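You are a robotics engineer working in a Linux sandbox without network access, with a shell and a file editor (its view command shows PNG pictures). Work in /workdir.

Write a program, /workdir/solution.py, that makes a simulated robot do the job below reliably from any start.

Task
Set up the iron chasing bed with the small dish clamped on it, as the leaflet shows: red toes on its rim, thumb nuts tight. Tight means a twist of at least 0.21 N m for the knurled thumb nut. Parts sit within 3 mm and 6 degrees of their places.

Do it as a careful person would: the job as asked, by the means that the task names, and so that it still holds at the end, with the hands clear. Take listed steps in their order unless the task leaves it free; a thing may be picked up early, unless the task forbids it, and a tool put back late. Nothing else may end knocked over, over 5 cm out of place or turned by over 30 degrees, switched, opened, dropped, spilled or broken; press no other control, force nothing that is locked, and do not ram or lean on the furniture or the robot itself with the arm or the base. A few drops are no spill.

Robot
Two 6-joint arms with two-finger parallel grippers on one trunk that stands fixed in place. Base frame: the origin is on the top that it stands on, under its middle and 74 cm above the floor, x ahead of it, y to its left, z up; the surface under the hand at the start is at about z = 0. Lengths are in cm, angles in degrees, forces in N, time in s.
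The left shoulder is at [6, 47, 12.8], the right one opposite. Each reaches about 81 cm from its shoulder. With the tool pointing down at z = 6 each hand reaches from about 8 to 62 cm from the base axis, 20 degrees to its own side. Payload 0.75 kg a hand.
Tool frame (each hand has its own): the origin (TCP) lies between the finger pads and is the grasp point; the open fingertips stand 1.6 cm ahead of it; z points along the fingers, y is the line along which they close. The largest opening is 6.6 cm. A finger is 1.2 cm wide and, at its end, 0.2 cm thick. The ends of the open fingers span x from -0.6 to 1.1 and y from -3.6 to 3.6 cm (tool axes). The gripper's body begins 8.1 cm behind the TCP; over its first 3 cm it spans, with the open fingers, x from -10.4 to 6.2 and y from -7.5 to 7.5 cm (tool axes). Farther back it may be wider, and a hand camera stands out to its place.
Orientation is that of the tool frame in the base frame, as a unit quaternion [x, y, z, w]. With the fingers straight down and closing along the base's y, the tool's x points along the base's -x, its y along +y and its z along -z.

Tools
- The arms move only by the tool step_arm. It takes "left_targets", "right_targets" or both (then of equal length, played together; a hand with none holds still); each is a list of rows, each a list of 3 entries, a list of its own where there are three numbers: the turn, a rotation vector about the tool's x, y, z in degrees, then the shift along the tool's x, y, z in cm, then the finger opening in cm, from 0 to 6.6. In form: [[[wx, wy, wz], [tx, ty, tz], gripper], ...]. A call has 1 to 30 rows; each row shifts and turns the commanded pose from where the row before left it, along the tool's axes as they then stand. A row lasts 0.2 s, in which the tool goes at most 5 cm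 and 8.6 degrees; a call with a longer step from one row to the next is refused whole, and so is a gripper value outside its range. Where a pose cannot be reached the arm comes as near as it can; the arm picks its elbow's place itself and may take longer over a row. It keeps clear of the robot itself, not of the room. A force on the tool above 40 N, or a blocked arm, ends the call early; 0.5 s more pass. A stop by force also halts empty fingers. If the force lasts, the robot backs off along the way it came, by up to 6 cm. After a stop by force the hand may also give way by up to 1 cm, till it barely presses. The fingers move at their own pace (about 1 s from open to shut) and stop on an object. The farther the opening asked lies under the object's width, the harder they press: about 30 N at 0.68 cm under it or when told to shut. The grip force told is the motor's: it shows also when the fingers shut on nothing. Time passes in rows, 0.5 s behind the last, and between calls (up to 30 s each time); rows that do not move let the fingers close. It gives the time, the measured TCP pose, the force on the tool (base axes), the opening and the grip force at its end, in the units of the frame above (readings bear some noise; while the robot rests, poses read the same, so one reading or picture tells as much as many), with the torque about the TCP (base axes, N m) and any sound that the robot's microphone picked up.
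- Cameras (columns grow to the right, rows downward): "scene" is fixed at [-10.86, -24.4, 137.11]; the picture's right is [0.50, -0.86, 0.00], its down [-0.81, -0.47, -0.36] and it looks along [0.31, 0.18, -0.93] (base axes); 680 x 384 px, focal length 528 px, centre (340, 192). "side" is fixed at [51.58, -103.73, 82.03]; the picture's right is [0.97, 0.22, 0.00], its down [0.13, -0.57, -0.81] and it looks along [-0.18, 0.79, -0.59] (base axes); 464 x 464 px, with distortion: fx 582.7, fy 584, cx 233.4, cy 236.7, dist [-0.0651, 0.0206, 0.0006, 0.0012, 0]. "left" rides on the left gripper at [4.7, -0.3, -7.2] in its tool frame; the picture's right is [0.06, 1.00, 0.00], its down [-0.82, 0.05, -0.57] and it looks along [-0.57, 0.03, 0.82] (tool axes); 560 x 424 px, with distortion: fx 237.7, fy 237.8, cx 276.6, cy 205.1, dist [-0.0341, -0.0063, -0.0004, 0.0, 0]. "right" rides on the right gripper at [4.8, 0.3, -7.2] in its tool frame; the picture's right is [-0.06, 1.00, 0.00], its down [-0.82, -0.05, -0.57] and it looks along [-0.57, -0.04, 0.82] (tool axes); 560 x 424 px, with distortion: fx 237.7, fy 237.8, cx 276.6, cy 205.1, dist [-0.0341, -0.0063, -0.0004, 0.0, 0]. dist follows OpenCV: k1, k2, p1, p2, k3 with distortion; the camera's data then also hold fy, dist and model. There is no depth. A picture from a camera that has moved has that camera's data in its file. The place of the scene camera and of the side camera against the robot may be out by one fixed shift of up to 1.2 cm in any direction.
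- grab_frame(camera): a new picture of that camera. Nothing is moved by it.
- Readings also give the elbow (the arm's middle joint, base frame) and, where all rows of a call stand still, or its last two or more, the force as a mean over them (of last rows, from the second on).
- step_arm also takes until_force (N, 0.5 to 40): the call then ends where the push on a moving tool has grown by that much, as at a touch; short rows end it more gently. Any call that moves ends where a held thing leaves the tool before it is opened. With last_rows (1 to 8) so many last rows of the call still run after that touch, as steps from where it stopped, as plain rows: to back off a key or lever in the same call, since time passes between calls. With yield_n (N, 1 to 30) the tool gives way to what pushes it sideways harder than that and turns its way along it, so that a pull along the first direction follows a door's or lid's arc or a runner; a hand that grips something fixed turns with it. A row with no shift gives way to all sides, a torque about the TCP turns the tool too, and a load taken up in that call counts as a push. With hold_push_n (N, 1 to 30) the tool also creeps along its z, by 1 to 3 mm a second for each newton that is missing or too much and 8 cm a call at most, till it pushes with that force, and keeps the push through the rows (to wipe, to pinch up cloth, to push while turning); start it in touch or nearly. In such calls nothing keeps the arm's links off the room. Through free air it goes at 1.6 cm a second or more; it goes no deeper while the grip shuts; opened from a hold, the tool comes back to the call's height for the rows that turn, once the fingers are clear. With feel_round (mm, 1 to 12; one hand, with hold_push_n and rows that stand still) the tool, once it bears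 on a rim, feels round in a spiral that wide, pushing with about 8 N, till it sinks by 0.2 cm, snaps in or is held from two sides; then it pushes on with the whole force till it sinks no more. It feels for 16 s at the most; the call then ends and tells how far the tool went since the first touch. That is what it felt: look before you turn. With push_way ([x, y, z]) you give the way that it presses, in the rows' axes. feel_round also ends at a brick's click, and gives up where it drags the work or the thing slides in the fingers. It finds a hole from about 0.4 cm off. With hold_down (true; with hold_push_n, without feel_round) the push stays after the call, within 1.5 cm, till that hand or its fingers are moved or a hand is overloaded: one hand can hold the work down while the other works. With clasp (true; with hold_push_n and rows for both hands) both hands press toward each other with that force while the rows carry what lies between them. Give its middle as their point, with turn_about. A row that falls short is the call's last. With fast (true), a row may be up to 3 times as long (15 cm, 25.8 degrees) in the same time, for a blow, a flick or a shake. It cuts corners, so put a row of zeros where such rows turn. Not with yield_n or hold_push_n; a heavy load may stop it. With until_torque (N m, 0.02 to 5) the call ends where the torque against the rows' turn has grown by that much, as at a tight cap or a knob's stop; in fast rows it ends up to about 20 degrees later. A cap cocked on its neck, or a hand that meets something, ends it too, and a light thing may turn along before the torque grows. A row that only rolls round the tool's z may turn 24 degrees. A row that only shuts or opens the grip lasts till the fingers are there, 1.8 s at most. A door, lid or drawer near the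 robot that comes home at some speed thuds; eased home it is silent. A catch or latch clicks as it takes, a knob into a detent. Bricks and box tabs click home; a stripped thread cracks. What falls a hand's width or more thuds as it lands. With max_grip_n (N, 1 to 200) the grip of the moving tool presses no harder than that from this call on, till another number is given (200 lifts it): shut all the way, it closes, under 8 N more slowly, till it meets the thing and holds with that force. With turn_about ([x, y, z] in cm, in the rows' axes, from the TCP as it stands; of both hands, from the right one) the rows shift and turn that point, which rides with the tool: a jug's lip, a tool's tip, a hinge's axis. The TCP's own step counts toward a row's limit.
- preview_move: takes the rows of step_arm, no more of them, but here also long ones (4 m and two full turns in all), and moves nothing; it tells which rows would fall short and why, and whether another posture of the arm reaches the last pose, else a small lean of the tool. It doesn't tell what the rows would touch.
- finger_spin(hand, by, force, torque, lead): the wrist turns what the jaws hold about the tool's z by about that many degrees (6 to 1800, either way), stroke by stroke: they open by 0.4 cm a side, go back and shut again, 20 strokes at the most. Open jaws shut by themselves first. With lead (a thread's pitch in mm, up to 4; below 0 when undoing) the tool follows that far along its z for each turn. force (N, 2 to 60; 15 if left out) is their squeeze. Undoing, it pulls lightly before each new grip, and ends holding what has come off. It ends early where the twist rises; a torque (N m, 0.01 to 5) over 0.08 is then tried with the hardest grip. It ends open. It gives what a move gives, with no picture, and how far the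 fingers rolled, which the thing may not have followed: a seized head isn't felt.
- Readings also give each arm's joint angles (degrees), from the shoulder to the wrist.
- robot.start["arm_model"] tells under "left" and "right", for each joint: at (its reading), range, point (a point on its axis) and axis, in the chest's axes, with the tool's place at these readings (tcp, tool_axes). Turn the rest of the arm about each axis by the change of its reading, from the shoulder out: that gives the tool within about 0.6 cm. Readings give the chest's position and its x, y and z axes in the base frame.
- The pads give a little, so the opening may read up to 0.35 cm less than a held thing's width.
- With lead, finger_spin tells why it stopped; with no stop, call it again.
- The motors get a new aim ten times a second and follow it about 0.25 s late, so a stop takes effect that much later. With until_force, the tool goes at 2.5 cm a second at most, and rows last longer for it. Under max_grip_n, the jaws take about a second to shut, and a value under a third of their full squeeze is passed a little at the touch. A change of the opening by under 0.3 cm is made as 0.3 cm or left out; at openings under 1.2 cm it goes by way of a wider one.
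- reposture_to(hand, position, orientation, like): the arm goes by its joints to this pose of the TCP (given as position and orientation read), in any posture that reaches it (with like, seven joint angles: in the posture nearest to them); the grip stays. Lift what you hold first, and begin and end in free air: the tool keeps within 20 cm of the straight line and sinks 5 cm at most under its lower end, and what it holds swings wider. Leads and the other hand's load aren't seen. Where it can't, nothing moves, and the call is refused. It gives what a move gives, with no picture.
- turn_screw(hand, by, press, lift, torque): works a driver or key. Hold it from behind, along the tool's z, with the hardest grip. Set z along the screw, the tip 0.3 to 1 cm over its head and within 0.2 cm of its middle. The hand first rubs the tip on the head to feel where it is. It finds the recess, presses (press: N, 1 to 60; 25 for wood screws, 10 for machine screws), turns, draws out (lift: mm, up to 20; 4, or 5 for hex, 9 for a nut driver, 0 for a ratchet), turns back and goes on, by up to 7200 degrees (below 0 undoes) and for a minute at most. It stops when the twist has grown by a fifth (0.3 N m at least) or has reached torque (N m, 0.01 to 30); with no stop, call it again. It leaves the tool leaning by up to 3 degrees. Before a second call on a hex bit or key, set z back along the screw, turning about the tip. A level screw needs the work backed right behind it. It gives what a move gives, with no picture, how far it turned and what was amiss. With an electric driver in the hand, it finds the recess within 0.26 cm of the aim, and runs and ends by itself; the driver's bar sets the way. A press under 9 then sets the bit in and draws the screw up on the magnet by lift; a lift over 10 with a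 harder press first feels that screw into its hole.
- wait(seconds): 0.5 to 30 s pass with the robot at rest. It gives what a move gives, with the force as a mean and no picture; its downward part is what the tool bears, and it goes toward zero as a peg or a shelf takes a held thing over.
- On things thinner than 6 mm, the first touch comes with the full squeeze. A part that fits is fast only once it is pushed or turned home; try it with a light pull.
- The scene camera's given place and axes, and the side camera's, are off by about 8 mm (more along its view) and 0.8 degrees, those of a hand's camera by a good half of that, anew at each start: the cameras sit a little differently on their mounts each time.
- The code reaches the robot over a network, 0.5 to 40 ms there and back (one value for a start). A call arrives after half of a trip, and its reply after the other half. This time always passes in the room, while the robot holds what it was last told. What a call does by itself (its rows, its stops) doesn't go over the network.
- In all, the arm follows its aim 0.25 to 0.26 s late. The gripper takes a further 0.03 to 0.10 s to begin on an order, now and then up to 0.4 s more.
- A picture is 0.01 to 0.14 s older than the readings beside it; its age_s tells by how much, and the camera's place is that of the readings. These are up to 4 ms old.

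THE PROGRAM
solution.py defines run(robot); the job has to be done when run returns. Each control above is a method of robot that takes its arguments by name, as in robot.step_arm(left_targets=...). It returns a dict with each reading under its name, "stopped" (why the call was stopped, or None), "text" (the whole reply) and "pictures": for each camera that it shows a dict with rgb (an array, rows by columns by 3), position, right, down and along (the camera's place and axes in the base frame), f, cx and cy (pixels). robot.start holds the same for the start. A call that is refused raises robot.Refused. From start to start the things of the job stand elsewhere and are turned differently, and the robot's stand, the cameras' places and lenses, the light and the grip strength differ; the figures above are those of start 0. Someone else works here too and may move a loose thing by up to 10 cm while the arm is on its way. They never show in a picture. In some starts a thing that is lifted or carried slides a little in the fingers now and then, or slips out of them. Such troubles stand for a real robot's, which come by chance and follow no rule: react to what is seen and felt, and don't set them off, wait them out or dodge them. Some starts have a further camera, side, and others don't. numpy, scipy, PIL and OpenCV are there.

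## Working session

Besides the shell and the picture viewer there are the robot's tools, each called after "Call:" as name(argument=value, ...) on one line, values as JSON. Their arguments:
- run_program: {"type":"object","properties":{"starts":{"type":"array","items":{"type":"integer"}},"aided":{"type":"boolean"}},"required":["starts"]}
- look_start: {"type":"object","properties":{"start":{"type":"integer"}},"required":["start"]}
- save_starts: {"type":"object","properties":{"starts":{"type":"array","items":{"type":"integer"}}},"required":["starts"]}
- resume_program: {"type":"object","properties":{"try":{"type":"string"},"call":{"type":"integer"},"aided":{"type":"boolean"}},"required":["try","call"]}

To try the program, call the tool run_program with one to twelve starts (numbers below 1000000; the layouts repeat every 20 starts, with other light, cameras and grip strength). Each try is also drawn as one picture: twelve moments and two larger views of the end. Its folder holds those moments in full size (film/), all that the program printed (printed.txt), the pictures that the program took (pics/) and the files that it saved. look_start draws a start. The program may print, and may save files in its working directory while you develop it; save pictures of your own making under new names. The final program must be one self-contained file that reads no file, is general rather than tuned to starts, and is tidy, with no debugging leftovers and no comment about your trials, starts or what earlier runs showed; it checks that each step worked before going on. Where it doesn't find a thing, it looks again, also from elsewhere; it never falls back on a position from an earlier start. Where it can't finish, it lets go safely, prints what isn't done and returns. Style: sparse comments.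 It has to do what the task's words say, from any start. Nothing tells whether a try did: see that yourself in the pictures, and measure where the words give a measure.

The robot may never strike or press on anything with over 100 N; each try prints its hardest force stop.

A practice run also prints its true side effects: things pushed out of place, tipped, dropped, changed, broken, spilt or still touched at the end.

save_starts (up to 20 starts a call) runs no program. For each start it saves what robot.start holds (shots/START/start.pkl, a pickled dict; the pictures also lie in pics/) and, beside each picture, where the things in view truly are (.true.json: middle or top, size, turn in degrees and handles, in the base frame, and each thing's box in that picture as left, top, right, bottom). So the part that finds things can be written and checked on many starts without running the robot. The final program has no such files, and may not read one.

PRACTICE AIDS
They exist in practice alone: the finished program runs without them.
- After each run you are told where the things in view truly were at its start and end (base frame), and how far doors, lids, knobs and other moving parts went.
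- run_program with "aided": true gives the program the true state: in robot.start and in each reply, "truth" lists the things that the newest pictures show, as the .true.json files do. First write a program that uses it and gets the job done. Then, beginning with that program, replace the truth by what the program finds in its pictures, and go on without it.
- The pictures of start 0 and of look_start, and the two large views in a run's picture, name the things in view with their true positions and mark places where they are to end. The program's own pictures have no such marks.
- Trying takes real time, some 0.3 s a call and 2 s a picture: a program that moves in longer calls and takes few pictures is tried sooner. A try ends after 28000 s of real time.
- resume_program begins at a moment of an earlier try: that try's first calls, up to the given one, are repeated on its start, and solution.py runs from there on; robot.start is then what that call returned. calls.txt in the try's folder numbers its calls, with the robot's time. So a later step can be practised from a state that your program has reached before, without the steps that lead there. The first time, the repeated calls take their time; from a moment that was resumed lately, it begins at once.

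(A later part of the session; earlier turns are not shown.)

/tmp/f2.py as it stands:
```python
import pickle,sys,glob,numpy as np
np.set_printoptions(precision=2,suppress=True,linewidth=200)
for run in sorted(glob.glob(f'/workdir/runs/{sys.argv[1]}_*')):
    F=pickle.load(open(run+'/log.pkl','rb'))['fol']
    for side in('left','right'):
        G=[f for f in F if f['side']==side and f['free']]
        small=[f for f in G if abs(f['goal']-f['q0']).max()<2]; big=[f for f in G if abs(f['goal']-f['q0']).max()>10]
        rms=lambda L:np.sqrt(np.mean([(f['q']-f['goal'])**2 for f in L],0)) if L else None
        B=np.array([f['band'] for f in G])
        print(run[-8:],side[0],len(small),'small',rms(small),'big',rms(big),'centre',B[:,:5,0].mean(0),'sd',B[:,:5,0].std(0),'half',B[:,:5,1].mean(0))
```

Call:
run_program(starts=[207,208,209,210,211,212,213,214,215,218,219,205], aided=true)

```text
start 207: the program ran to its end; ended at 1317 s after 782 calls; force stops 0; side effects: none; picture: runs/018_start207/film.png
truly, at the start (base frame, cm): iron chasing bed middle [31.0, 2.5, 4.7], turned -90.0 degrees; round steel stake middle [43.9, -26.6, 1.8], turned 67.0 degrees; wooden backing ring middle [39.5, -18.0, 1.8], turned -90.0 degrees; small scribed dish middle [31.5, 31.6, 2.0], turned 33.0 degrees; clamp pillar middle [18.7, 26.5, 2.8], turned 145.0 degrees; red-toed clamp finger middle [27.5, -21.3, 1.5], turned -167.0 degrees; clamp pillar middle [19.0, 37.3, 2.8], turned -107.0 degrees; red-toed clamp finger middle [42.0, -36.2, 1.3], turned -103.0 degrees; clamp pillar middle [13.1, 24.4, 1.8], turned -166.0 degrees; red-toed clamp finger middle [31.6, -29.7, 1.5], turned 123.0 degrees; knurled thumb nut middle [14.4, -9.4, 0.9], turned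 -26.0 degrees; knurled thumb nut middle [15.0, -1.1, 1.0], turned 110.0 degrees; knurled thumb nut middle [24.0, -29.7, 1.9], turned 21.0 degrees; beige felt board middle [31.0, 2.5, 0.5], turned -90.0 degrees; leaflet middle [59.3, 0.6, 13.3], turned -90.0 degrees
truly, at the end (base frame, cm): iron chasing bed middle [31.1, 2.6, 4.7], turned -90.0 degrees; round steel stake middle [31.1, 2.6, 3.6], turned 100.0 degrees; wooden backing ring middle [31.1, 2.6, 3.6], turned -65.0 degrees; small scribed dish middle [31.1, 2.7, 5.4], turned 11.0 degrees; clamp pillar middle [39.6, 2.6, 4.6], turned -143.0 degrees; red-toed clamp finger middle [40.1, 2.6, 6.9], turned 0.0 degrees; clamp pillar middle [26.9, -4.8, 4.6], turned -31.0 degrees; red-toed clamp finger middle [26.6, -5.2, 6.9], turned -121.0 degrees; clamp pillar middle [26.9, 9.9, 4.6], turned -165.0 degrees; red-toed clamp finger middle [26.7, 10.4, 6.9], turned 120.0 degrees; knurled thumb nut middle [26.9, 9.9, 8.2], turned -98.0 degrees; knurled thumb nut middle [39.6, 2.6, 8.2], turned 55.0 degrees; knurled thumb nut middle [26.9, -4.7, 8.2], turned 25.0 degrees
the clamp finger does not go onto its seat

start 208: the program ran to its end; ended at 1350 s after 786 calls; force stops 0; side effects: none; picture: runs/018_start208/film.png
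truly, at the start (base frame, cm): iron chasing bed middle [31.1, 4.2, 4.7], turned -89.0 degrees; round steel stake middle [45.0, -28.6, 1.8], turned 18.0 degrees; wooden backing ring middle [39.9, -16.2, 1.8], turned -89.0 degrees; small scribed dish middle [36.5, 39.2, 2.0], turned -129.0 degrees; clamp pillar middle [25.3, 25.2, 2.8], turned -23.0 degrees; red-toed clamp finger middle [35.2, -33.6, 1.5], turned -145.0 degrees; clamp pillar middle [23.1, 39.7, 2.8], turned 1.0 degrees; red-toed clamp finger middle [27.6, -25.1, 1.5], turned -51.0 degrees; clamp pillar middle [12.5, 14.7, 1.8], turned -39.0 degrees; red-toed clamp finger middle [31.5, -14.5, 1.5], turned -73.0 degrees; knurled thumb nut middle [16.8, -35.1, 1.0], turned -5.0 degrees; knurled thumb nut middle [22.4, -15.2, 1.9], turned 52.0 degrees; knurled thumb nut middle [24.5, -31.6, 1.9], turned 27.0 degrees; beige felt board middle [31.1, 4.2, 0.5], turned -89.0 degrees; leaflet middle [58.8, 1.8, 13.3], turned -90.0 degrees
truly, at the end (base frame, cm): iron chasing bed middle [31.1, 4.2, 4.7], turned -89.0 degrees; round steel stake middle [31.1, 4.3, 3.6], turned 54.0 degrees; wooden backing ring middle [31.0, 4.2, 3.6], turned -41.0 degrees; small scribed dish middle [31.1, 4.3, 5.4], turned 177.0 degrees; clamp pillar middle [39.5, 4.3, 4.6], turned 8.0 degrees; red-toed clamp finger middle [26.7, -3.6, 6.9], turned -119.0 degrees; clamp pillar middle [27.0, -3.2, 4.6], turned -82.0 degrees; red-toed clamp finger middle [26.5, 12.0, 6.9], turned 120.0 degrees; clamp pillar middle [26.7, 11.5, 4.6], turned -12.0 degrees; red-toed clamp finger middle [40.1, 4.3, 6.9], turned 1.0 degrees; knurled thumb nut middle [26.9, -3.2, 8.2], turned -57.0 degrees; knurled thumb nut middle [39.5, 4.3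, 8.2], turned 68.0 degrees; knurled thumb nut middle [26.8, 11.5, 8.2], turned 29.0 degrees; beige felt board middle [31.1, 4.2, 0.5], turned -89.0 degrees
the pillar is no longer where it was | the right arm would run into the robot

start 209: the program ran to its end; ended at 1338 s after 765 calls; force stops 0; side effects: none; picture: runs/018_start209/film.png
truly, at the start (base frame, cm): iron chasing bed middle [31.6, 10.0, 4.7], turned -98.0 degrees; round steel stake middle [47.1, -28.2, 1.4], turned 107.0 degrees; wooden backing ring middle [39.5, -18.0, 1.8], turned -90.0 degrees; small scribed dish middle [40.7, 33.2, 2.0], turned -96.0 degrees; clamp pillar middle [15.0, 15.8, 1.8], turned -96.0 degrees; red-toed clamp finger middle [28.4, -15.5, 1.5], turned 180.0 degrees; clamp pillar middle [12.4, 10.3, 1.8], turned 174.0 degrees; red-toed clamp finger middle [27.1, -20.0, 1.5], turned -14.0 degrees; clamp pillar middle [17.9, 39.1, 2.8], turned 5.0 degrees; red-toed clamp finger middle [35.6, -33.1, 1.5], turned 17.0 degrees; knurled thumb nut middle [10.5, -17.2, 0.9], turned -5.0 degrees; knurled thumb nut middle [19.5, -30.8, 1.9], turned 162.0 degrees; knurled thumb nut middle [14.4, -35.3, 0.9], turned 112.0 degrees; beige felt board middle [31.0, 2.5, 0.5], turned -90.0 degrees; leaflet middle [59.0, 0.5, 13.3], turned -93.0 degrees
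truly, at the end (base frame, cm): iron chasing bed middle [31.6, 10.0, 4.7], turned -98.0 degrees; round steel stake middle [31.5, 10.0, 3.6], turned 171.0 degrees; wooden backing ring middle [31.5, 9.9, 3.6], turned 57.0 degrees; small scribed dish middle [31.7, 9.9, 5.4], turned -137.0 degrees; clamp pillar middle [40.0, 8.9, 4.6], turned -45.0 degrees; red-toed clamp finger middle [40.5, 8.9, 6.9], turned -8.0 degrees; clamp pillar middle [28.4, 17.8, 4.6], turned -165.0 degrees; red-toed clamp finger middle [28.1, 18.3, 6.9], turned 112.0 degrees; clamp pillar middle [26.4, 3.4, 4.6], turned -90.0 degrees; red-toed clamp finger middle [26.1, 2.8, 6.9], turned -128.0 degrees; knurled thumb nut middle [39.9, 8.9, 8.2], turned 19.0 degrees; knurled thumb nut middle [28.4, 17.8, 8.2], turned 111.0 degrees; knurled thumb nut middle [26.4, 3.3, 8.2], turned 119.0 degrees

start 210: the program ran to its end; ended at 1354 s after 779 calls; force stops 0; side effects: none; picture: runs/018_start210/film.png
truly, at the start (base frame, cm): iron chasing bed middle [31.0, 2.5, 4.7], turned -90.0 degrees; round steel stake middle [28.9, -13.3, 1.8], turned -88.0 degrees; wooden backing ring middle [39.5, -18.0, 1.8], turned -90.0 degrees; small scribed dish middle [32.9, 31.2, 2.0], turned 140.0 degrees; clamp pillar middle [13.1, 12.6, 1.8], turned 126.0 degrees; red-toed clamp finger middle [36.6, -35.8, 1.3], turned -155.0 degrees; clamp pillar middle [12.7, 18.8, 1.8], turned 107.0 degrees; red-toed clamp finger middle [36.7, -29.0, 1.5], turned 151.0 degrees; clamp pillar middle [16.4, 32.9, 2.8], turned 24.0 degrees; red-toed clamp finger middle [47.2, -26.5, 1.1], turned -136.0 degrees; knurled thumb nut middle [16.9, -19.6, 1.9], turned -44.0 degrees; knurled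 thumb nut middle [13.7, -29.8, 0.9], turned 63.0 degrees; knurled thumb nut middle [13.8, -6.1, 0.9], turned 31.0 degrees; beige felt board middle [31.0, 2.5, 0.5], turned -90.0 degrees; leaflet middle [58.8, 4.3, 13.3], turned -90.0 degrees
truly, at the end (base frame, cm): iron chasing bed middle [31.0, 2.5, 4.7], turned -90.0 degrees; round steel stake middle [31.1, 2.5, 3.6], turned -87.0 degrees; wooden backing ring middle [31.0, 2.6, 3.6], turned -72.0 degrees; small scribed dish middle [31.0, 2.4, 5.4], turned 116.0 degrees; clamp pillar middle [26.9, 9.8, 4.6], turned 141.0 degrees; red-toed clamp finger middle [26.5, -5.3, 6.9], turned -120.0 degrees; clamp pillar middle [39.5, 2.5, 4.6], turned 171.0 degrees; red-toed clamp finger middle [26.6, 10.4, 6.9], turned 120.0 degrees; clamp pillar middle [26.8, -4.8, 4.6], turned 97.0 degrees; red-toed clamp finger middle [40.1, 2.6, 6.9], turned 0.0 degrees; knurled thumb nut middle [26.8, 9.8, 8.2], turned -86.0 degrees; knurled thumb nut middle [26.8, -4.8, 8.2], turned 71.0 degrees; knurled thumb nut middle [39.5, 2.5, 8.2], turned 13.0 degrees
the pillar is no longer where it was

start 211: the program ran to its end; ended at 1305 s after 725 calls; force stops 0; side effects: none; picture: runs/018_start211/film.png
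truly, at the start (base frame, cm): iron chasing bed middle [36.6, 11.5, 4.7], turned -89.0 degrees; round steel stake middle [51.0, -24.7, 1.8], turned -29.0 degrees; wooden backing ring middle [45.5, -8.8, 1.8], turned -89.0 degrees; small scribed dish middle [40.6, 42.9, 2.0], turned -64.0 degrees; clamp pillar middle [25.0, 32.1, 2.8], turned 146.0 degrees; red-toed clamp finger middle [34.4, -6.5, 1.5], turned -179.0 degrees; clamp pillar middle [18.6, 26.4, 0.9], turned 91.0 degrees; red-toed clamp finger middle [40.7, -19.1, 1.5], turned 152.0 degrees; clamp pillar middle [19.1, 14.2, 1.8], turned -32.0 degrees; red-toed clamp finger middle [38.5, -25.9, 1.5], turned -14.0 degrees; knurled thumb nut middle [15.6, -23.4, 0.9], turned 93.0 degrees; knurled thumb nut middle [22.4, -12.4, 1.9], turned -179.0 degrees; knurled thumb nut middle [20.8, 4.5, 1.0], turned -60.0 degrees; beige felt board middle [36.6, 11.5, 0.5], turned -89.0 degrees; leaflet middle [64.4, 8.1, 13.3], turned -91.0 degrees
truly, at the end (base frame, cm): iron chasing bed middle [36.7, 11.5, 4.7], turned -89.0 degrees; round steel stake middle [36.6, 11.5, 3.6], turned 65.0 degrees; wooden backing ring middle [36.7, 11.5, 3.6], turned 151.0 degrees; small scribed dish middle [36.6, 11.4, 5.4], turned -94.0 degrees; clamp pillar middle [32.4, 18.7, 4.6], turned 138.0 degrees; red-toed clamp finger middle [45.7, 11.7, 6.9], turned 1.0 degrees; clamp pillar middle [32.6, 4.2, 4.6], turned 24.0 degrees; red-toed clamp finger middle [32.0, 19.2, 6.9], turned 121.0 degrees; clamp pillar middle [45.2, 11.6, 4.6], turned 7.0 degrees; red-toed clamp finger middle [32.3, 3.7, 6.9], turned -119.0 degrees; knurled thumb nut middle [32.6, 4.1, 8.2], turned 53.0 degrees; knurled thumb nut middle [32.3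, 18.8, 8.2], turned 178.0 degrees; knurled thumb nut middle [45.1, 11.7, 8.2], turned -109.0 degrees; beige felt board middle [36.7, 11.5, 0.5], turned -89.0 degrees; leaflet middle [64.4, 8.1, 13.3], turned -91.0 degrees
the ring has moved

start 212: the program ran to its end; ended at 1537 s after 895 calls; force stops 0; side effects: none; picture: runs/018_start212/film.png
truly, at the start (base frame, cm): iron chasing bed middle [35.3, 12.4, 4.7], turned -90.0 degrees; round steel stake middle [35.5, -11.8, 1.8], turned -155.0 degrees; wooden backing ring middle [46.0, -9.4, 1.8], turned 103.0 degrees; small scribed dish middle [38.1, 36.7, 2.0], turned -171.0 degrees; clamp pillar middle [15.5, 18.4, 1.8], turned -62.0 degrees; red-toed clamp finger middle [47.1, -20.4, 1.5], turned 168.0 degrees; clamp pillar middle [24.2, 28.2, 2.8], turned 37.0 degrees; red-toed clamp finger middle [35.1, -24.4, 1.5], turned 39.0 degrees; clamp pillar middle [24.3, 45.4, 2.8], turned -73.0 degrees; red-toed clamp finger middle [45.5, -26.3, 1.2], turned -130.0 degrees; knurled thumb nut middle [21.6, -5.9, 1.9], turned 49.0 degrees; knurled thumb nut middle [27.8, -29.8, 0.9], turned 69.0 degrees; knurled thumb nut middle [16.5, -21.0, 0.9], turned 110.0 degrees; beige felt board middle [35.3, 12.4, 0.5], turned -90.0 degrees; leaflet middle [64.7, 2.2, 13.3], turned -90.0 degrees
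truly, at the end (base frame, cm): iron chasing bed middle [35.3, 12.4, 4.7], turned -90.0 degrees; round steel stake middle [35.3, 12.3, 3.6], turned -129.0 degrees; wooden backing ring middle [35.4, 12.3, 3.6], turned -173.0 degrees; small scribed dish middle [35.3, 12.4, 5.4], turned 141.0 degrees; clamp pillar middle [31.2, 19.7, 4.6], turned -21.0 degrees; red-toed clamp finger middle [44.3, 12.3, 6.9], turned 0.0 degrees; clamp pillar middle [43.8, 12.3, 4.6], turned 70.0 degrees; red-toed clamp finger middle [30.9, 20.2, 6.9], turned 120.0 degrees; clamp pillar middle [31.1, 5.1, 4.6], turned -173.0 degrees; red-toed clamp finger middle [30.8, 4.6, 6.9], turned -120.0 degrees; knurled thumb nut middle [43.8, 12.4, 8.2], turned 53.0 degrees; knurled thumb nut middle [31.1, 5.1, 8.2], turned 44.0 degrees; knurled thumb nut middle [31.1, 19.7, 8.2], turned 129.0 degrees; beige felt board middle [35.3, 12.4, 0.5], turned -90.0 degrees

start 213: the program ran to its end; ended at 1330 s after 761 calls; force stops 0; side effects: none; picture: runs/018_start213/film.png
truly, at the start (base frame, cm): iron chasing bed middle [29.0, 12.3, 4.7], turned 86.0 degrees; round steel stake middle [36.2, -19.3, 1.8], turned 33.0 degrees; wooden backing ring middle [38.8, -10.4, 1.8], turned -92.0 degrees; small scribed dish middle [36.0, 39.4, 2.0], turned -164.0 degrees; clamp pillar middle [19.0, 32.7, 2.8], turned -12.0 degrees; red-toed clamp finger middle [29.3, -13.2, 1.5], turned -45.0 degrees; clamp pillar middle [23.6, 38.0, 2.8], turned -152.0 degrees; red-toed clamp finger middle [30.5, -28.6, 1.1], turned 140.0 degrees; clamp pillar middle [18.1, 44.1, 2.8], turned -56.0 degrees; red-toed clamp finger middle [38.0, -28.3, 1.3], turned 55.0 degrees; knurled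 thumb nut middle [17.8, -26.4, 1.9], turned -17.0 degrees; knurled thumb nut middle [10.9, -8.5, 0.9], turned -148.0 degrees; knurled thumb nut middle [13.2, -18.4, 0.9], turned -175.0 degrees; beige felt board middle [30.9, 10.4, 0.5], turned -92.0 degrees; leaflet middle [59.3, 8.1, 13.3], turned -90.0 degrees
truly, at the end (base frame, cm): iron chasing bed middle [29.0, 12.3, 4.7], turned 86.0 degrees; round steel stake middle [28.9, 12.3, 3.6], turned 32.0 degrees; wooden backing ring middle [29.0, 12.4, 3.6], turned 126.0 degrees; small scribed dish middle [29.0, 12.2, 5.4], turned -166.0 degrees; clamp pillar middle [33.8, 19.2, 4.6], turned -55.0 degrees; red-toed clamp finger middle [34.1, 19.7, 6.9], turned 56.0 degrees; clamp pillar middle [20.6, 12.9, 4.6], turned -147.0 degrees; red-toed clamp finger middle [20.1, 13.0, 6.9], turned 175.0 degrees; clamp pillar middle [32.7, 4.6, 4.6], turned 6.0 degrees; red-toed clamp finger middle [32.9, 4.3, 6.9], turned -65.0 degrees; knurled thumb nut middle [32.7, 4.7, 8.2], turned -83.0 degrees; knurled thumb nut middle [33.8, 19.3, 8.2], turned -134.0 degrees; knurled thumb nut middle [20.6, 13.0, 8.2], turned -161.0 degrees; beige felt board middle [30.9, 10.4, 0.5], turned -92.0 degrees; leaflet middle [59.3, 8.1, 13.3], turned -90.0 degrees

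start 214: the program ran to its end; ended at 1366 s after 778 calls; force stops 0; side effects: none; picture: runs/018_start214/film.png
truly, at the start (base frame, cm): iron chasing bed middle [31.6, 2.3, 4.7], turned -89.0 degrees; round steel stake middle [30.1, -33.7, 1.8], turned 103.0 degrees; wooden backing ring middle [40.3, -18.1, 1.8], turned -89.0 degrees; small scribed dish middle [32.9, 32.0, 2.0], turned -110.0 degrees; clamp pillar middle [12.5, 17.6, 1.8], turned -45.0 degrees; red-toed clamp finger middle [29.2, -15.7, 1.5], turned -179.0 degrees; clamp pillar middle [17.8, 31.8, 2.8], turned 127.0 degrees; red-toed clamp finger middle [44.6, -35.5, 1.5], turned 21.0 degrees; clamp pillar middle [11.7, 22.5, 1.8], turned 53.0 degrees; red-toed clamp finger middle [29.4, -28.7, 1.5], turned -179.0 degrees; knurled thumb nut middle [15.6, -14.9, 1.0], turned 118.0 degrees; knurled thumb nut middle [13.5, -2.2, 0.9], turned -12.0 degrees; knurled thumb nut middle [20.6, -22.9, 1.9], turned 25.0 degrees; beige felt board middle [31.6, 2.3, 0.5], turned -89.0 degrees; leaflet middle [59.4, -1.6, 13.3], turned -89.0 degrees
truly, at the end (base frame, cm): iron chasing bed middle [31.6, 2.3, 4.7], turned -89.0 degrees; round steel stake middle [31.5, 2.4, 3.6], turned 134.0 degrees; wooden backing ring middle [31.6, 2.3, 3.6], turned -65.0 degrees; small scribed dish middle [31.7, 2.4, 5.4], turned -147.0 degrees; clamp pillar middle [40.1, 2.4, 4.6], turned 7.0 degrees; red-toed clamp finger middle [40.6, 2.4, 6.9], turned 1.0 degrees; clamp pillar middle [27.5, -5.0, 4.6], turned -140.0 degrees; red-toed clamp finger middle [27.2, -5.5, 6.9], turned -119.0 degrees; clamp pillar middle [27.3, 9.6, 4.6], turned 76.0 degrees; red-toed clamp finger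 middle [27.0, 10.1, 6.9], turned 123.0 degrees; knurled thumb nut middle [27.3, 9.6, 8.2], turned 87.0 degrees; knurled thumb nut middle [40.0, 2.4, 8.2], turned -50.0 degrees; knurled thumb nut middle [27.4, -5.0, 8.2], turned 22.0 degrees
the left arm was held up: stopped in row 7 (left hand): the held thing left the tool; the commanded pose is now the measured one

start 215: the program ran to its end; ended at 1191 s after 675 calls; force stops 0; side effects: none; picture: runs/018_start215/film.png
truly, at the start (base frame, cm): iron chasing bed middle [31.7, 3.1, 4.7], turned -89.0 degrees; round steel stake middle [45.9, -34.3, 1.8], turned -132.0 degrees; wooden backing ring middle [40.5, -17.3, 1.8], turned -89.0 degrees; small scribed dish middle [36.5, 25.9, 2.0], turned 94.0 degrees; clamp pillar middle [26.5, 36.2, 2.8], turned -95.0 degrees; red-toed clamp finger middle [30.1, -18.6, 1.5], turned 169.0 degrees; clamp pillar middle [19.6, 31.7, 2.8], turned 148.0 degrees; red-toed clamp finger middle [46.7, -26.7, 1.5], turned 156.0 degrees; clamp pillar middle [13.1, 0.3, 1.8], turned -59.0 degrees; red-toed clamp finger middle [38.6, -30.9, 1.5], turned 80.0 degrees; knurled thumb nut middle [17.2, -28.3, 1.9], turned 142.0 degrees; knurled thumb nut middle [13.3, -11.3, 0.9], turned 136.0 degrees; knurled thumb nut middle [15.9, -17.1, 1.0], turned -28.0 degrees; beige felt board middle [31.7, 3.1, 0.5], turned -89.0 degrees; leaflet middle [59.0, 0.9, 13.3], turned -91.0 degrees
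truly, at the end (base frame, cm): iron chasing bed middle [31.7, 3.1, 4.7], turned -89.0 degrees; round steel stake middle [31.7, 3.1, 3.6], turned -72.0 degrees; wooden backing ring middle [31.7, 3.2, 3.6], turned -62.0 degrees; small scribed dish middle [31.7, 3.1, 5.4], turned 73.0 degrees; clamp pillar middle [27.6, -4.2, 4.6], turned -172.0 degrees; red-toed clamp finger middle [40.7, 3.3, 6.9], turned -1.0 degrees; clamp pillar middle [27.4, 10.4, 4.6], turned 145.0 degrees; red-toed clamp finger middle [27.2, 11.0, 6.9], turned 120.0 degrees; clamp pillar middle [40.2, 3.2, 4.6], turned -38.0 degrees; red-toed clamp finger middle [27.3, -4.6, 6.9], turned -119.0 degrees; knurled thumb nut middle [27.6, -4.2, 8.2], turned 116.0 degrees; knurled thumb nut middle [40.2, 3.2, 8.2], turned 143.0 degrees; knurled thumb nut middle [27.4, 10.4, 8.2], turned -4.0 degrees; beige felt board middle [31.7, 3.1, 0.5], turned -89.0 degrees

start 218: the program ran to its end; ended at 1235 s after 716 calls; force stops 0; side effects: none; picture: runs/018_start218/film.png
truly, at the start (base frame, cm): iron chasing bed middle [35.1, 7.5, 4.7], turned -168.0 degrees; round steel stake middle [40.6, -24.5, 1.8], turned 46.0 degrees; wooden backing ring middle [44.7, -13.1, 1.8], turned -90.0 degrees; small scribed dish middle [39.9, 34.4, 2.0], turned 84.0 degrees; clamp pillar middle [16.1, 21.4, 1.8], turned -99.0 degrees; red-toed clamp finger middle [32.9, -22.4, 1.5], turned -137.0 degrees; clamp pillar middle [22.0, 34.1, 2.8], turned -4.0 degrees; red-toed clamp finger middle [33.6, -30.5, 1.5], turned -179.0 degrees; clamp pillar middle [18.7, 27.2, 1.8], turned 3.0 degrees; red-toed clamp finger middle [49.4, -31.0, 1.3], turned 114.0 degrees; knurled thumb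 nut middle [16.9, -3.3, 0.9], turned -46.0 degrees; knurled thumb nut middle [20.0, -16.1, 1.0], turned -137.0 degrees; knurled thumb nut middle [16.8, -28.1, 0.9], turned 28.0 degrees; beige felt board middle [36.2, 7.4, 0.5], turned -90.0 degrees; leaflet middle [64.6, 5.0, 13.3], turned -90.0 degrees
truly, at the end (base frame, cm): iron chasing bed middle [35.2, 7.5, 4.7], turned -168.0 degrees; round steel stake middle [35.2, 7.5, 3.6], turned 73.0 degrees; wooden backing ring middle [35.2, 7.4, 3.6], turned 64.0 degrees; small scribed dish middle [35.1, 7.5, 5.4], turned 66.0 degrees; clamp pillar middle [41.4, 13.1, 4.6], turned -129.0 degrees; red-toed clamp finger middle [41.8, 13.5, 6.9], turned 42.0 degrees; clamp pillar middle [37.0, -0.8, 4.6], turned 76.0 degrees; red-toed clamp finger middle [26.6, 10.1, 6.9], turned 162.0 degrees; clamp pillar middle [27.1, 10.0, 4.6], turned 20.0 degrees; red-toed clamp finger middle [37.1, -1.3, 6.9], turned -78.0 degrees; knurled thumb nut middle [41.4, 13.2, 8.2], turned -82.0 degrees; knurled thumb nut middle [27.1, 10.0, 8.2], turned -83.0 degrees; knurled thumb nut middle [37.0, -0.8, 8.2], turned -63.0 degrees; beige felt board middle [36.2, 7.4, 0.5], turned -90.0 degrees

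start 219: the program ran to its end; ended at 1277 s after 746 calls; force stops 0; side effects: none; picture: runs/018_start219/film.png
truly, at the start (base frame, cm): iron chasing bed middle [31.0, 2.5, 4.7], turned -90.0 degrees; round steel stake middle [34.9, -35.3, 1.8], turned -104.0 degrees; wooden backing ring middle [39.5, -18.0, 1.8], turned -90.0 degrees; small scribed dish middle [37.5, 34.7, 2.0], turned -180.0 degrees; clamp pillar middle [13.0, -4.3, 1.8], turned -28.0 degrees; red-toed clamp finger middle [27.9, -35.7, 1.4], turned 116.0 degrees; clamp pillar middle [16.7, 27.5, 2.8], turned -157.0 degrees; red-toed clamp finger middle [29.8, -27.8, 1.5], turned -104.0 degrees; clamp pillar middle [25.9, 36.4, 2.8], turned 100.0 degrees; red-toed clamp finger middle [27.3, -15.4, 1.5], turned -169.0 degrees; knurled thumb nut middle [16.7, -33.4, 1.9], turned -44.0 degrees; knurled thumb nut middle [13.9, -27.7, 0.9], turned 123.0 degrees; knurled thumb nut middle [14.9, -11.1, 1.0], turned 92.0 degrees; beige felt board middle [31.0, 2.5, 0.5], turned -90.0 degrees; leaflet middle [57.6, -2.3, 13.3], turned -90.0 degrees
truly, at the end (base frame, cm): iron chasing bed middle [31.0, 2.5, 4.7], turned -90.0 degrees; round steel stake middle [31.0, 2.5, 3.6], turned -65.0 degrees; wooden backing ring middle [31.0, 2.5, 3.6], turned -76.0 degrees; small scribed dish middle [30.9, 2.4, 5.4], turned 124.0 degrees; clamp pillar middle [39.5, 2.4, 4.6], turned 9.0 degrees; red-toed clamp finger middle [26.6, -5.3, 6.9], turned -120.0 degrees; clamp pillar middle [26.8, 9.7, 4.6], turned -154.0 degrees; red-toed clamp finger middle [26.5, 10.3, 6.9], turned 120.0 degrees; clamp pillar middle [26.8, -4.8, 4.6], turned 44.0 degrees; red-toed clamp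 finger middle [40.1, 2.5, 6.9], turned 0.0 degrees; knurled thumb nut middle [26.8, -4.8, 8.2], turned -48.0 degrees; knurled thumb nut middle [26.8, 9.8, 8.2], turned -144.0 degrees; knurled thumb nut middle [39.5, 2.5, 8.2], turned -170.0 degrees

start 205: the program ran to its end; ended at 1468 s after 864 calls; force stops 0; side effects: none; picture: runs/018_start205/film.png
truly, at the start (base frame, cm): iron chasing bed middle [31.5, 5.7, 4.7], turned -90.0 degrees; round steel stake middle [45.2, -33.1, 1.5], turned 43.0 degrees; wooden backing ring middle [39.7, -13.5, 1.8], turned 14.0 degrees; small scribed dish middle [37.0, 29.7, 2.0], turned -90.0 degrees; clamp pillar middle [12.9, 22.1, 1.8], turned 164.0 degrees; red-toed clamp finger middle [28.9, -12.3, 1.5], turned 180.0 degrees; clamp pillar middle [10.7, 17.7, 1.8], turned -79.0 degrees; red-toed clamp finger middle [31.4, -30.6, 1.5], turned -62.0 degrees; clamp pillar middle [23.3, 41.0, 2.8], turned -81.0 degrees; red-toed clamp finger middle [28.3, -22.7, 1.5], turned 123.0 degrees; knurled thumb nut middle [12.7, -14.3, 0.9], turned -57.0 degrees; knurled thumb nut middle [15.4, -2.7, 1.0], turned -26.0 degrees; knurled thumb nut middle [11.9, 2.5, 0.9], turned 168.0 degrees; beige felt board middle [31.5, 5.7, 0.5], turned -90.0 degrees; leaflet middle [58.2, 0.9, 13.3], turned -91.0 degrees
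truly, at the end (base frame, cm): iron chasing bed middle [31.5, 5.7, 4.7], turned -90.0 degrees; round steel stake middle [31.5, 5.7, 3.6], turned -163.0 degrees; wooden backing ring middle [31.5, 5.6, 3.6], turned 29.0 degrees; small scribed dish middle [31.5, 5.7, 5.4], turned -107.0 degrees; clamp pillar middle [40.0, 5.7, 4.6], turned -141.0 degrees; red-toed clamp finger middle [40.4, 5.6, 6.9], turned -1.0 degrees; clamp pillar middle [27.3, 13.0, 4.6], turned -59.0 degrees; red-toed clamp finger middle [27.0, -2.1, 6.9], turned -120.0 degrees; clamp pillar middle [27.3, -1.6, 4.6], turned -173.0 degrees; red-toed clamp finger middle [27.1, 13.5, 6.9], turned 120.0 degrees; knurled thumb nut middle [27.3, -1.6, 8.2], turned -99.0 degrees; knurled thumb nut middle [39.9, 5.7, 8.2], turned -54.0 degrees; knurled thumb nut middle [27.3, 13.0, 8.2], turned 84.0 degrees; beige felt board middle [31.5, 5.7, 0.5], turned -90.0 degrees
the right arm was held up: stopped in row 11 (right hand): the held thing left the tool; the commanded pose is now the measured one | the left arm was held up: stopped in row 6 (left hand): the held thing left the tool; the commanded pose is now the measured one
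```

```bash
cd /workdir; python3 /tmp/f2.py 018
```

```text
start205 l 73 small [0.06 0.19 0.21 0.12 0.21 0.19] big [0.19 0.5  0.58 0.23 0.33 0.31] centre [ 0.11 -1.06 -0.29  0.01 -0.12] sd [0.15 0.46 0.57 0.15 0.35] half [0.15 0.7  0.41 0.25 0.17]
start205 r 48 small [0.07 0.16 0.49 0.15 0.36 0.15] big [0.14 0.42 0.34 0.19 0.28 0.2 ] centre [ 0.07 -1.04 -0.39  0.24  0.04] sd [0.08 0.31 0.31 0.19 0.21] half [0.14 0.73 0.34 0.23 0.21]
start207 l 64 small [0.09 0.19 0.33 0.12 0.25 0.13] big [0.21 0.54 0.47 0.21 0.37 0.25] centre [-0.   -1.3  -0.18 -0.09 -0.04] sd [0.1  0.45 0.29 0.12 0.19] half [0.17 0.65 0.51 0.22 0.17]
start207 r 42 small [0.05 0.18 0.25 0.12 0.24 0.17] big [0.18 0.59 0.33 0.23 0.26 0.26] centre [-0.04 -0.98 -0.46 -0.07 -0.01] sd [0.09 0.42 0.22 0.13 0.17] half [0.17 0.66 0.38 0.18 0.21]
start208 l 62 small [0.09 0.17 0.26 0.14 0.25 0.16] big [0.15 0.47 0.38 0.18 0.3  0.26] centre [ 0.02 -1.1  -0.35 -0.05  0.05] sd [0.1  0.32 0.29 0.11 0.24] half [0.14 0.72 0.26 0.19 0.17]
start208 r 61 small [0.07 0.16 0.29 0.14 0.28 0.23] big [0.15 0.51 0.35 0.22 0.25 0.31] centre [ 0.03 -1.04 -0.17  0.11 -0.26] sd [0.11 0.48 0.33 0.15 0.25] half [0.12 0.61 0.36 0.16 0.18]
start209 l 41 small [0.08 0.17 0.16 0.11 0.2  0.24] big [0.19 0.59 0.41 0.18 0.25 0.24] centre [-0.06 -0.97 -0.26  0.02 -0.07] sd [0.13 0.39 0.31 0.1  0.16] half [0.17 0.57 0.27 0.23 0.14]
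start209 r 51 small [0.1  0.19 0.28 0.16 0.27 0.15] big [0.16 0.4  0.45 0.2  0.25 0.23] centre [-0.14 -0.86 -1.    0.05  0.36] sd [0.16 0.27 0.5  0.1  0.29] half [0.14 0.7  0.49 0.25 0.2 ]
start210 l 77 small [0.05 0.19 0.3  0.12 0.26 0.15] big [0.14 0.44 0.41 0.18 0.3  0.26] centre [-0.09 -0.89 -0.77 -0.01  0.25] sd [0.11 0.3  0.42 0.11 0.25] half [0.15 0.63 0.5  0.13 0.24]
start210 r 58 small [0.08 0.2  0.31 0.12 0.28 0.13] big [0.17 0.52 0.4  0.16 0.23 0.26] centre [-0.09 -1.21 -0.3   0.14  0.12] sd [0.09 0.39 0.49 0.13 0.25] half [0.14 0.69 0.3  0.16 0.18]
start211 l 76 small [0.1  0.19 0.26 0.13 0.24 0.2 ] big [0.23 0.52 0.7  0.2  0.33 0.34] centre [-0.1  -0.87 -0.71  0.08  0.1 ] sd [0.14 0.37 0.48 0.11 0.26] half [0.13 0.72 0.43 0.2  0.22]
start211 r 30 small [0.05 0.27 0.27 0.11 0.29 0.18] big [0.17 0.52 0.58 0.21 0.4  0.25] centre [ 0.04 -0.85 -0.75 -0.08  0.05] sd [0.11 0.38 0.37 0.15 0.23] half [0.12 0.68 0.37 0.19 0.17]
start212 l 117 small [0.09 0.14 0.21 0.17 0.24 0.2 ] big [0.19 0.48 0.48 0.17 0.36 0.28] centre [ 0.   -0.98 -0.38 -0.02 -0.05] sd [0.12 0.3  0.28 0.11 0.2 ] half [0.13 0.62 0.35 0.23 0.21]
start212 r 12 small [0.03 0.22 0.14 0.12 0.19 0.17] big [0.16 0.51 0.48 0.22 0.32 0.24] centre [-0.02 -0.97 -0.23  0.   -0.15] sd [0.13 0.32 0.33 0.15 0.21] half [0.14 0.59 0.44 0.21 0.29]
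start213 l 83 small [0.07 0.13 0.26 0.15 0.26 0.17] big [0.13 0.52 0.52 0.16 0.33 0.25] centre [ 0.05 -0.8  -0.69 -0.08  0.25] sd [0.09 0.3  0.3  0.1  0.19] half [0.1  0.61 0.38 0.17 0.17]
start213 r 41 small [0.09 0.27 0.26 0.15 0.26 0.14] big [0.17 0.56 0.54 0.22 0.32 0.24] centre [-0.19 -0.88 -0.73  0.08  0.05] sd [0.14 0.44 0.34 0.15 0.24] half [0.13 0.63 0.4  0.18 0.24]
start214 l 66 small [0.05 0.2  0.36 0.16 0.25 0.18] big [0.16 0.39 0.44 0.21 0.26 0.23] centre [-0.19 -0.74 -0.78 -0.03  0.  ] sd [0.15 0.35 0.51 0.15 0.24] half [0.18 0.65 0.36 0.21 0.19]
start214 r 38 small [0.05 0.13 0.27 0.16 0.25 0.14] big [0.12 0.46 0.26 0.2  0.21 0.18] centre [ 0.06 -1.03 -0.21 -0.04 -0.14] sd [0.08 0.36 0.21 0.12 0.18] half [0.13 0.64 0.31 0.25 0.2 ]
start215 l 57 small [0.06 0.21 0.3  0.14 0.27 0.14] big [0.18 0.45 0.42 0.21 0.28 0.28] centre [ 0.04 -1.   -0.23  0.16 -0.29] sd [0.09 0.38 0.35 0.14 0.24] half [0.14 0.78 0.31 0.21 0.17]
start215 r 32 small [0.08 0.23 0.33 0.16 0.29 0.15] big [0.2  0.41 0.43 0.24 0.26 0.24] centre [-0.   -0.6  -1.1  -0.03  0.21] sd [0.1  0.27 0.36 0.14 0.2 ] half [0.13 0.67 0.53 0.24 0.25]
start218 l 40 small [0.06 0.11 0.17 0.17 0.19 0.15] big [0.14 0.4  0.37 0.18 0.23 0.25] centre [-0.06 -0.92 -0.51 -0.04  0.13] sd [0.1  0.28 0.22 0.12 0.15] half [0.13 0.6  0.23 0.29 0.17]
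start218 r 55 small [0.07 0.25 0.4  0.15 0.3  0.21] big [0.15 0.47 0.42 0.19 0.33 0.24] centre [ 0.04 -0.98 -0.33 -0.01 -0.08] sd [0.1  0.56 0.67 0.1  0.32] half [0.13 0.63 0.49 0.16 0.23]
start219 l 65 small [0.08 0.18 0.24 0.13 0.22 0.15] big [0.17 0.46 0.46 0.22 0.28 0.25] centre [ 0.03 -0.9  -0.59  0.    0.01] sd [0.08 0.34 0.32 0.13 0.2 ] half [0.14 0.73 0.49 0.28 0.22]
start219 r 59 small [0.1  0.15 0.26 0.13 0.28 0.18] big [0.19 0.42 0.41 0.23 0.25 0.28] centre [ 0.09 -0.97 -0.6   0.04 -0.01] sd [0.12 0.34 0.31 0.13 0.19] half [0.18 0.64 0.26 0.17 0.18]
```

```bash
cd /workdir; ls; ls dev dev/src; ls runs | tail -30; wc -l dev/core.py solution.py; cat dev/mk.sh dev/build.sh
```

```text
dev
pics
runs
shots
solution.py
start0
dev:
build.sh
core.py
dbg.py
dryplan.py
hook.py
hook2.py
lib0.py
lib1.py
mk.sh
mont.py
old
prev.py
recal.py
run2.py
run3.py
run4.py
run5.py
showlog.py
simdry.py
src
vis0.py

dev/src:
a_geo.py
b_shapes.py
c_view.py
d_arm.py
e_calib.py
f_parts.py
g_room.py
h_find.py
i_plan.py
j_scout.py
k_job.py
010_start116
010_start117
011_start201
011_start202
011_start204
012_start200
012_start206
013_start200
013_start206
014_start2
015_start2
016_start202
016_start203
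016_start205
016_start206
016_start216
016_start217
017_start2
018_start205
018_start207
018_start208
018_start209
018_start210
018_start211
018_start212
018_start213
018_start214
018_start215
018_start218
018_start219
  1621 dev/core.py
  1741 solution.py
  3362 total
#!/bin/bash
# builds dev/core.py from the pieces
cd /workdir/dev; cat src/[a-y]_*.py > core.py
#!/bin/bash
# dev build: build.sh [folder state]
cd /workdir; dev/mk.sh; cat dev/core.py dev/hook2.py > solution.py
if [ -n "$1" ]; then echo "RESUME=('$1','$2')" >> solution.py; else echo "RESUME=None" >> solution.py; fi
python3 -c "import solution"
```

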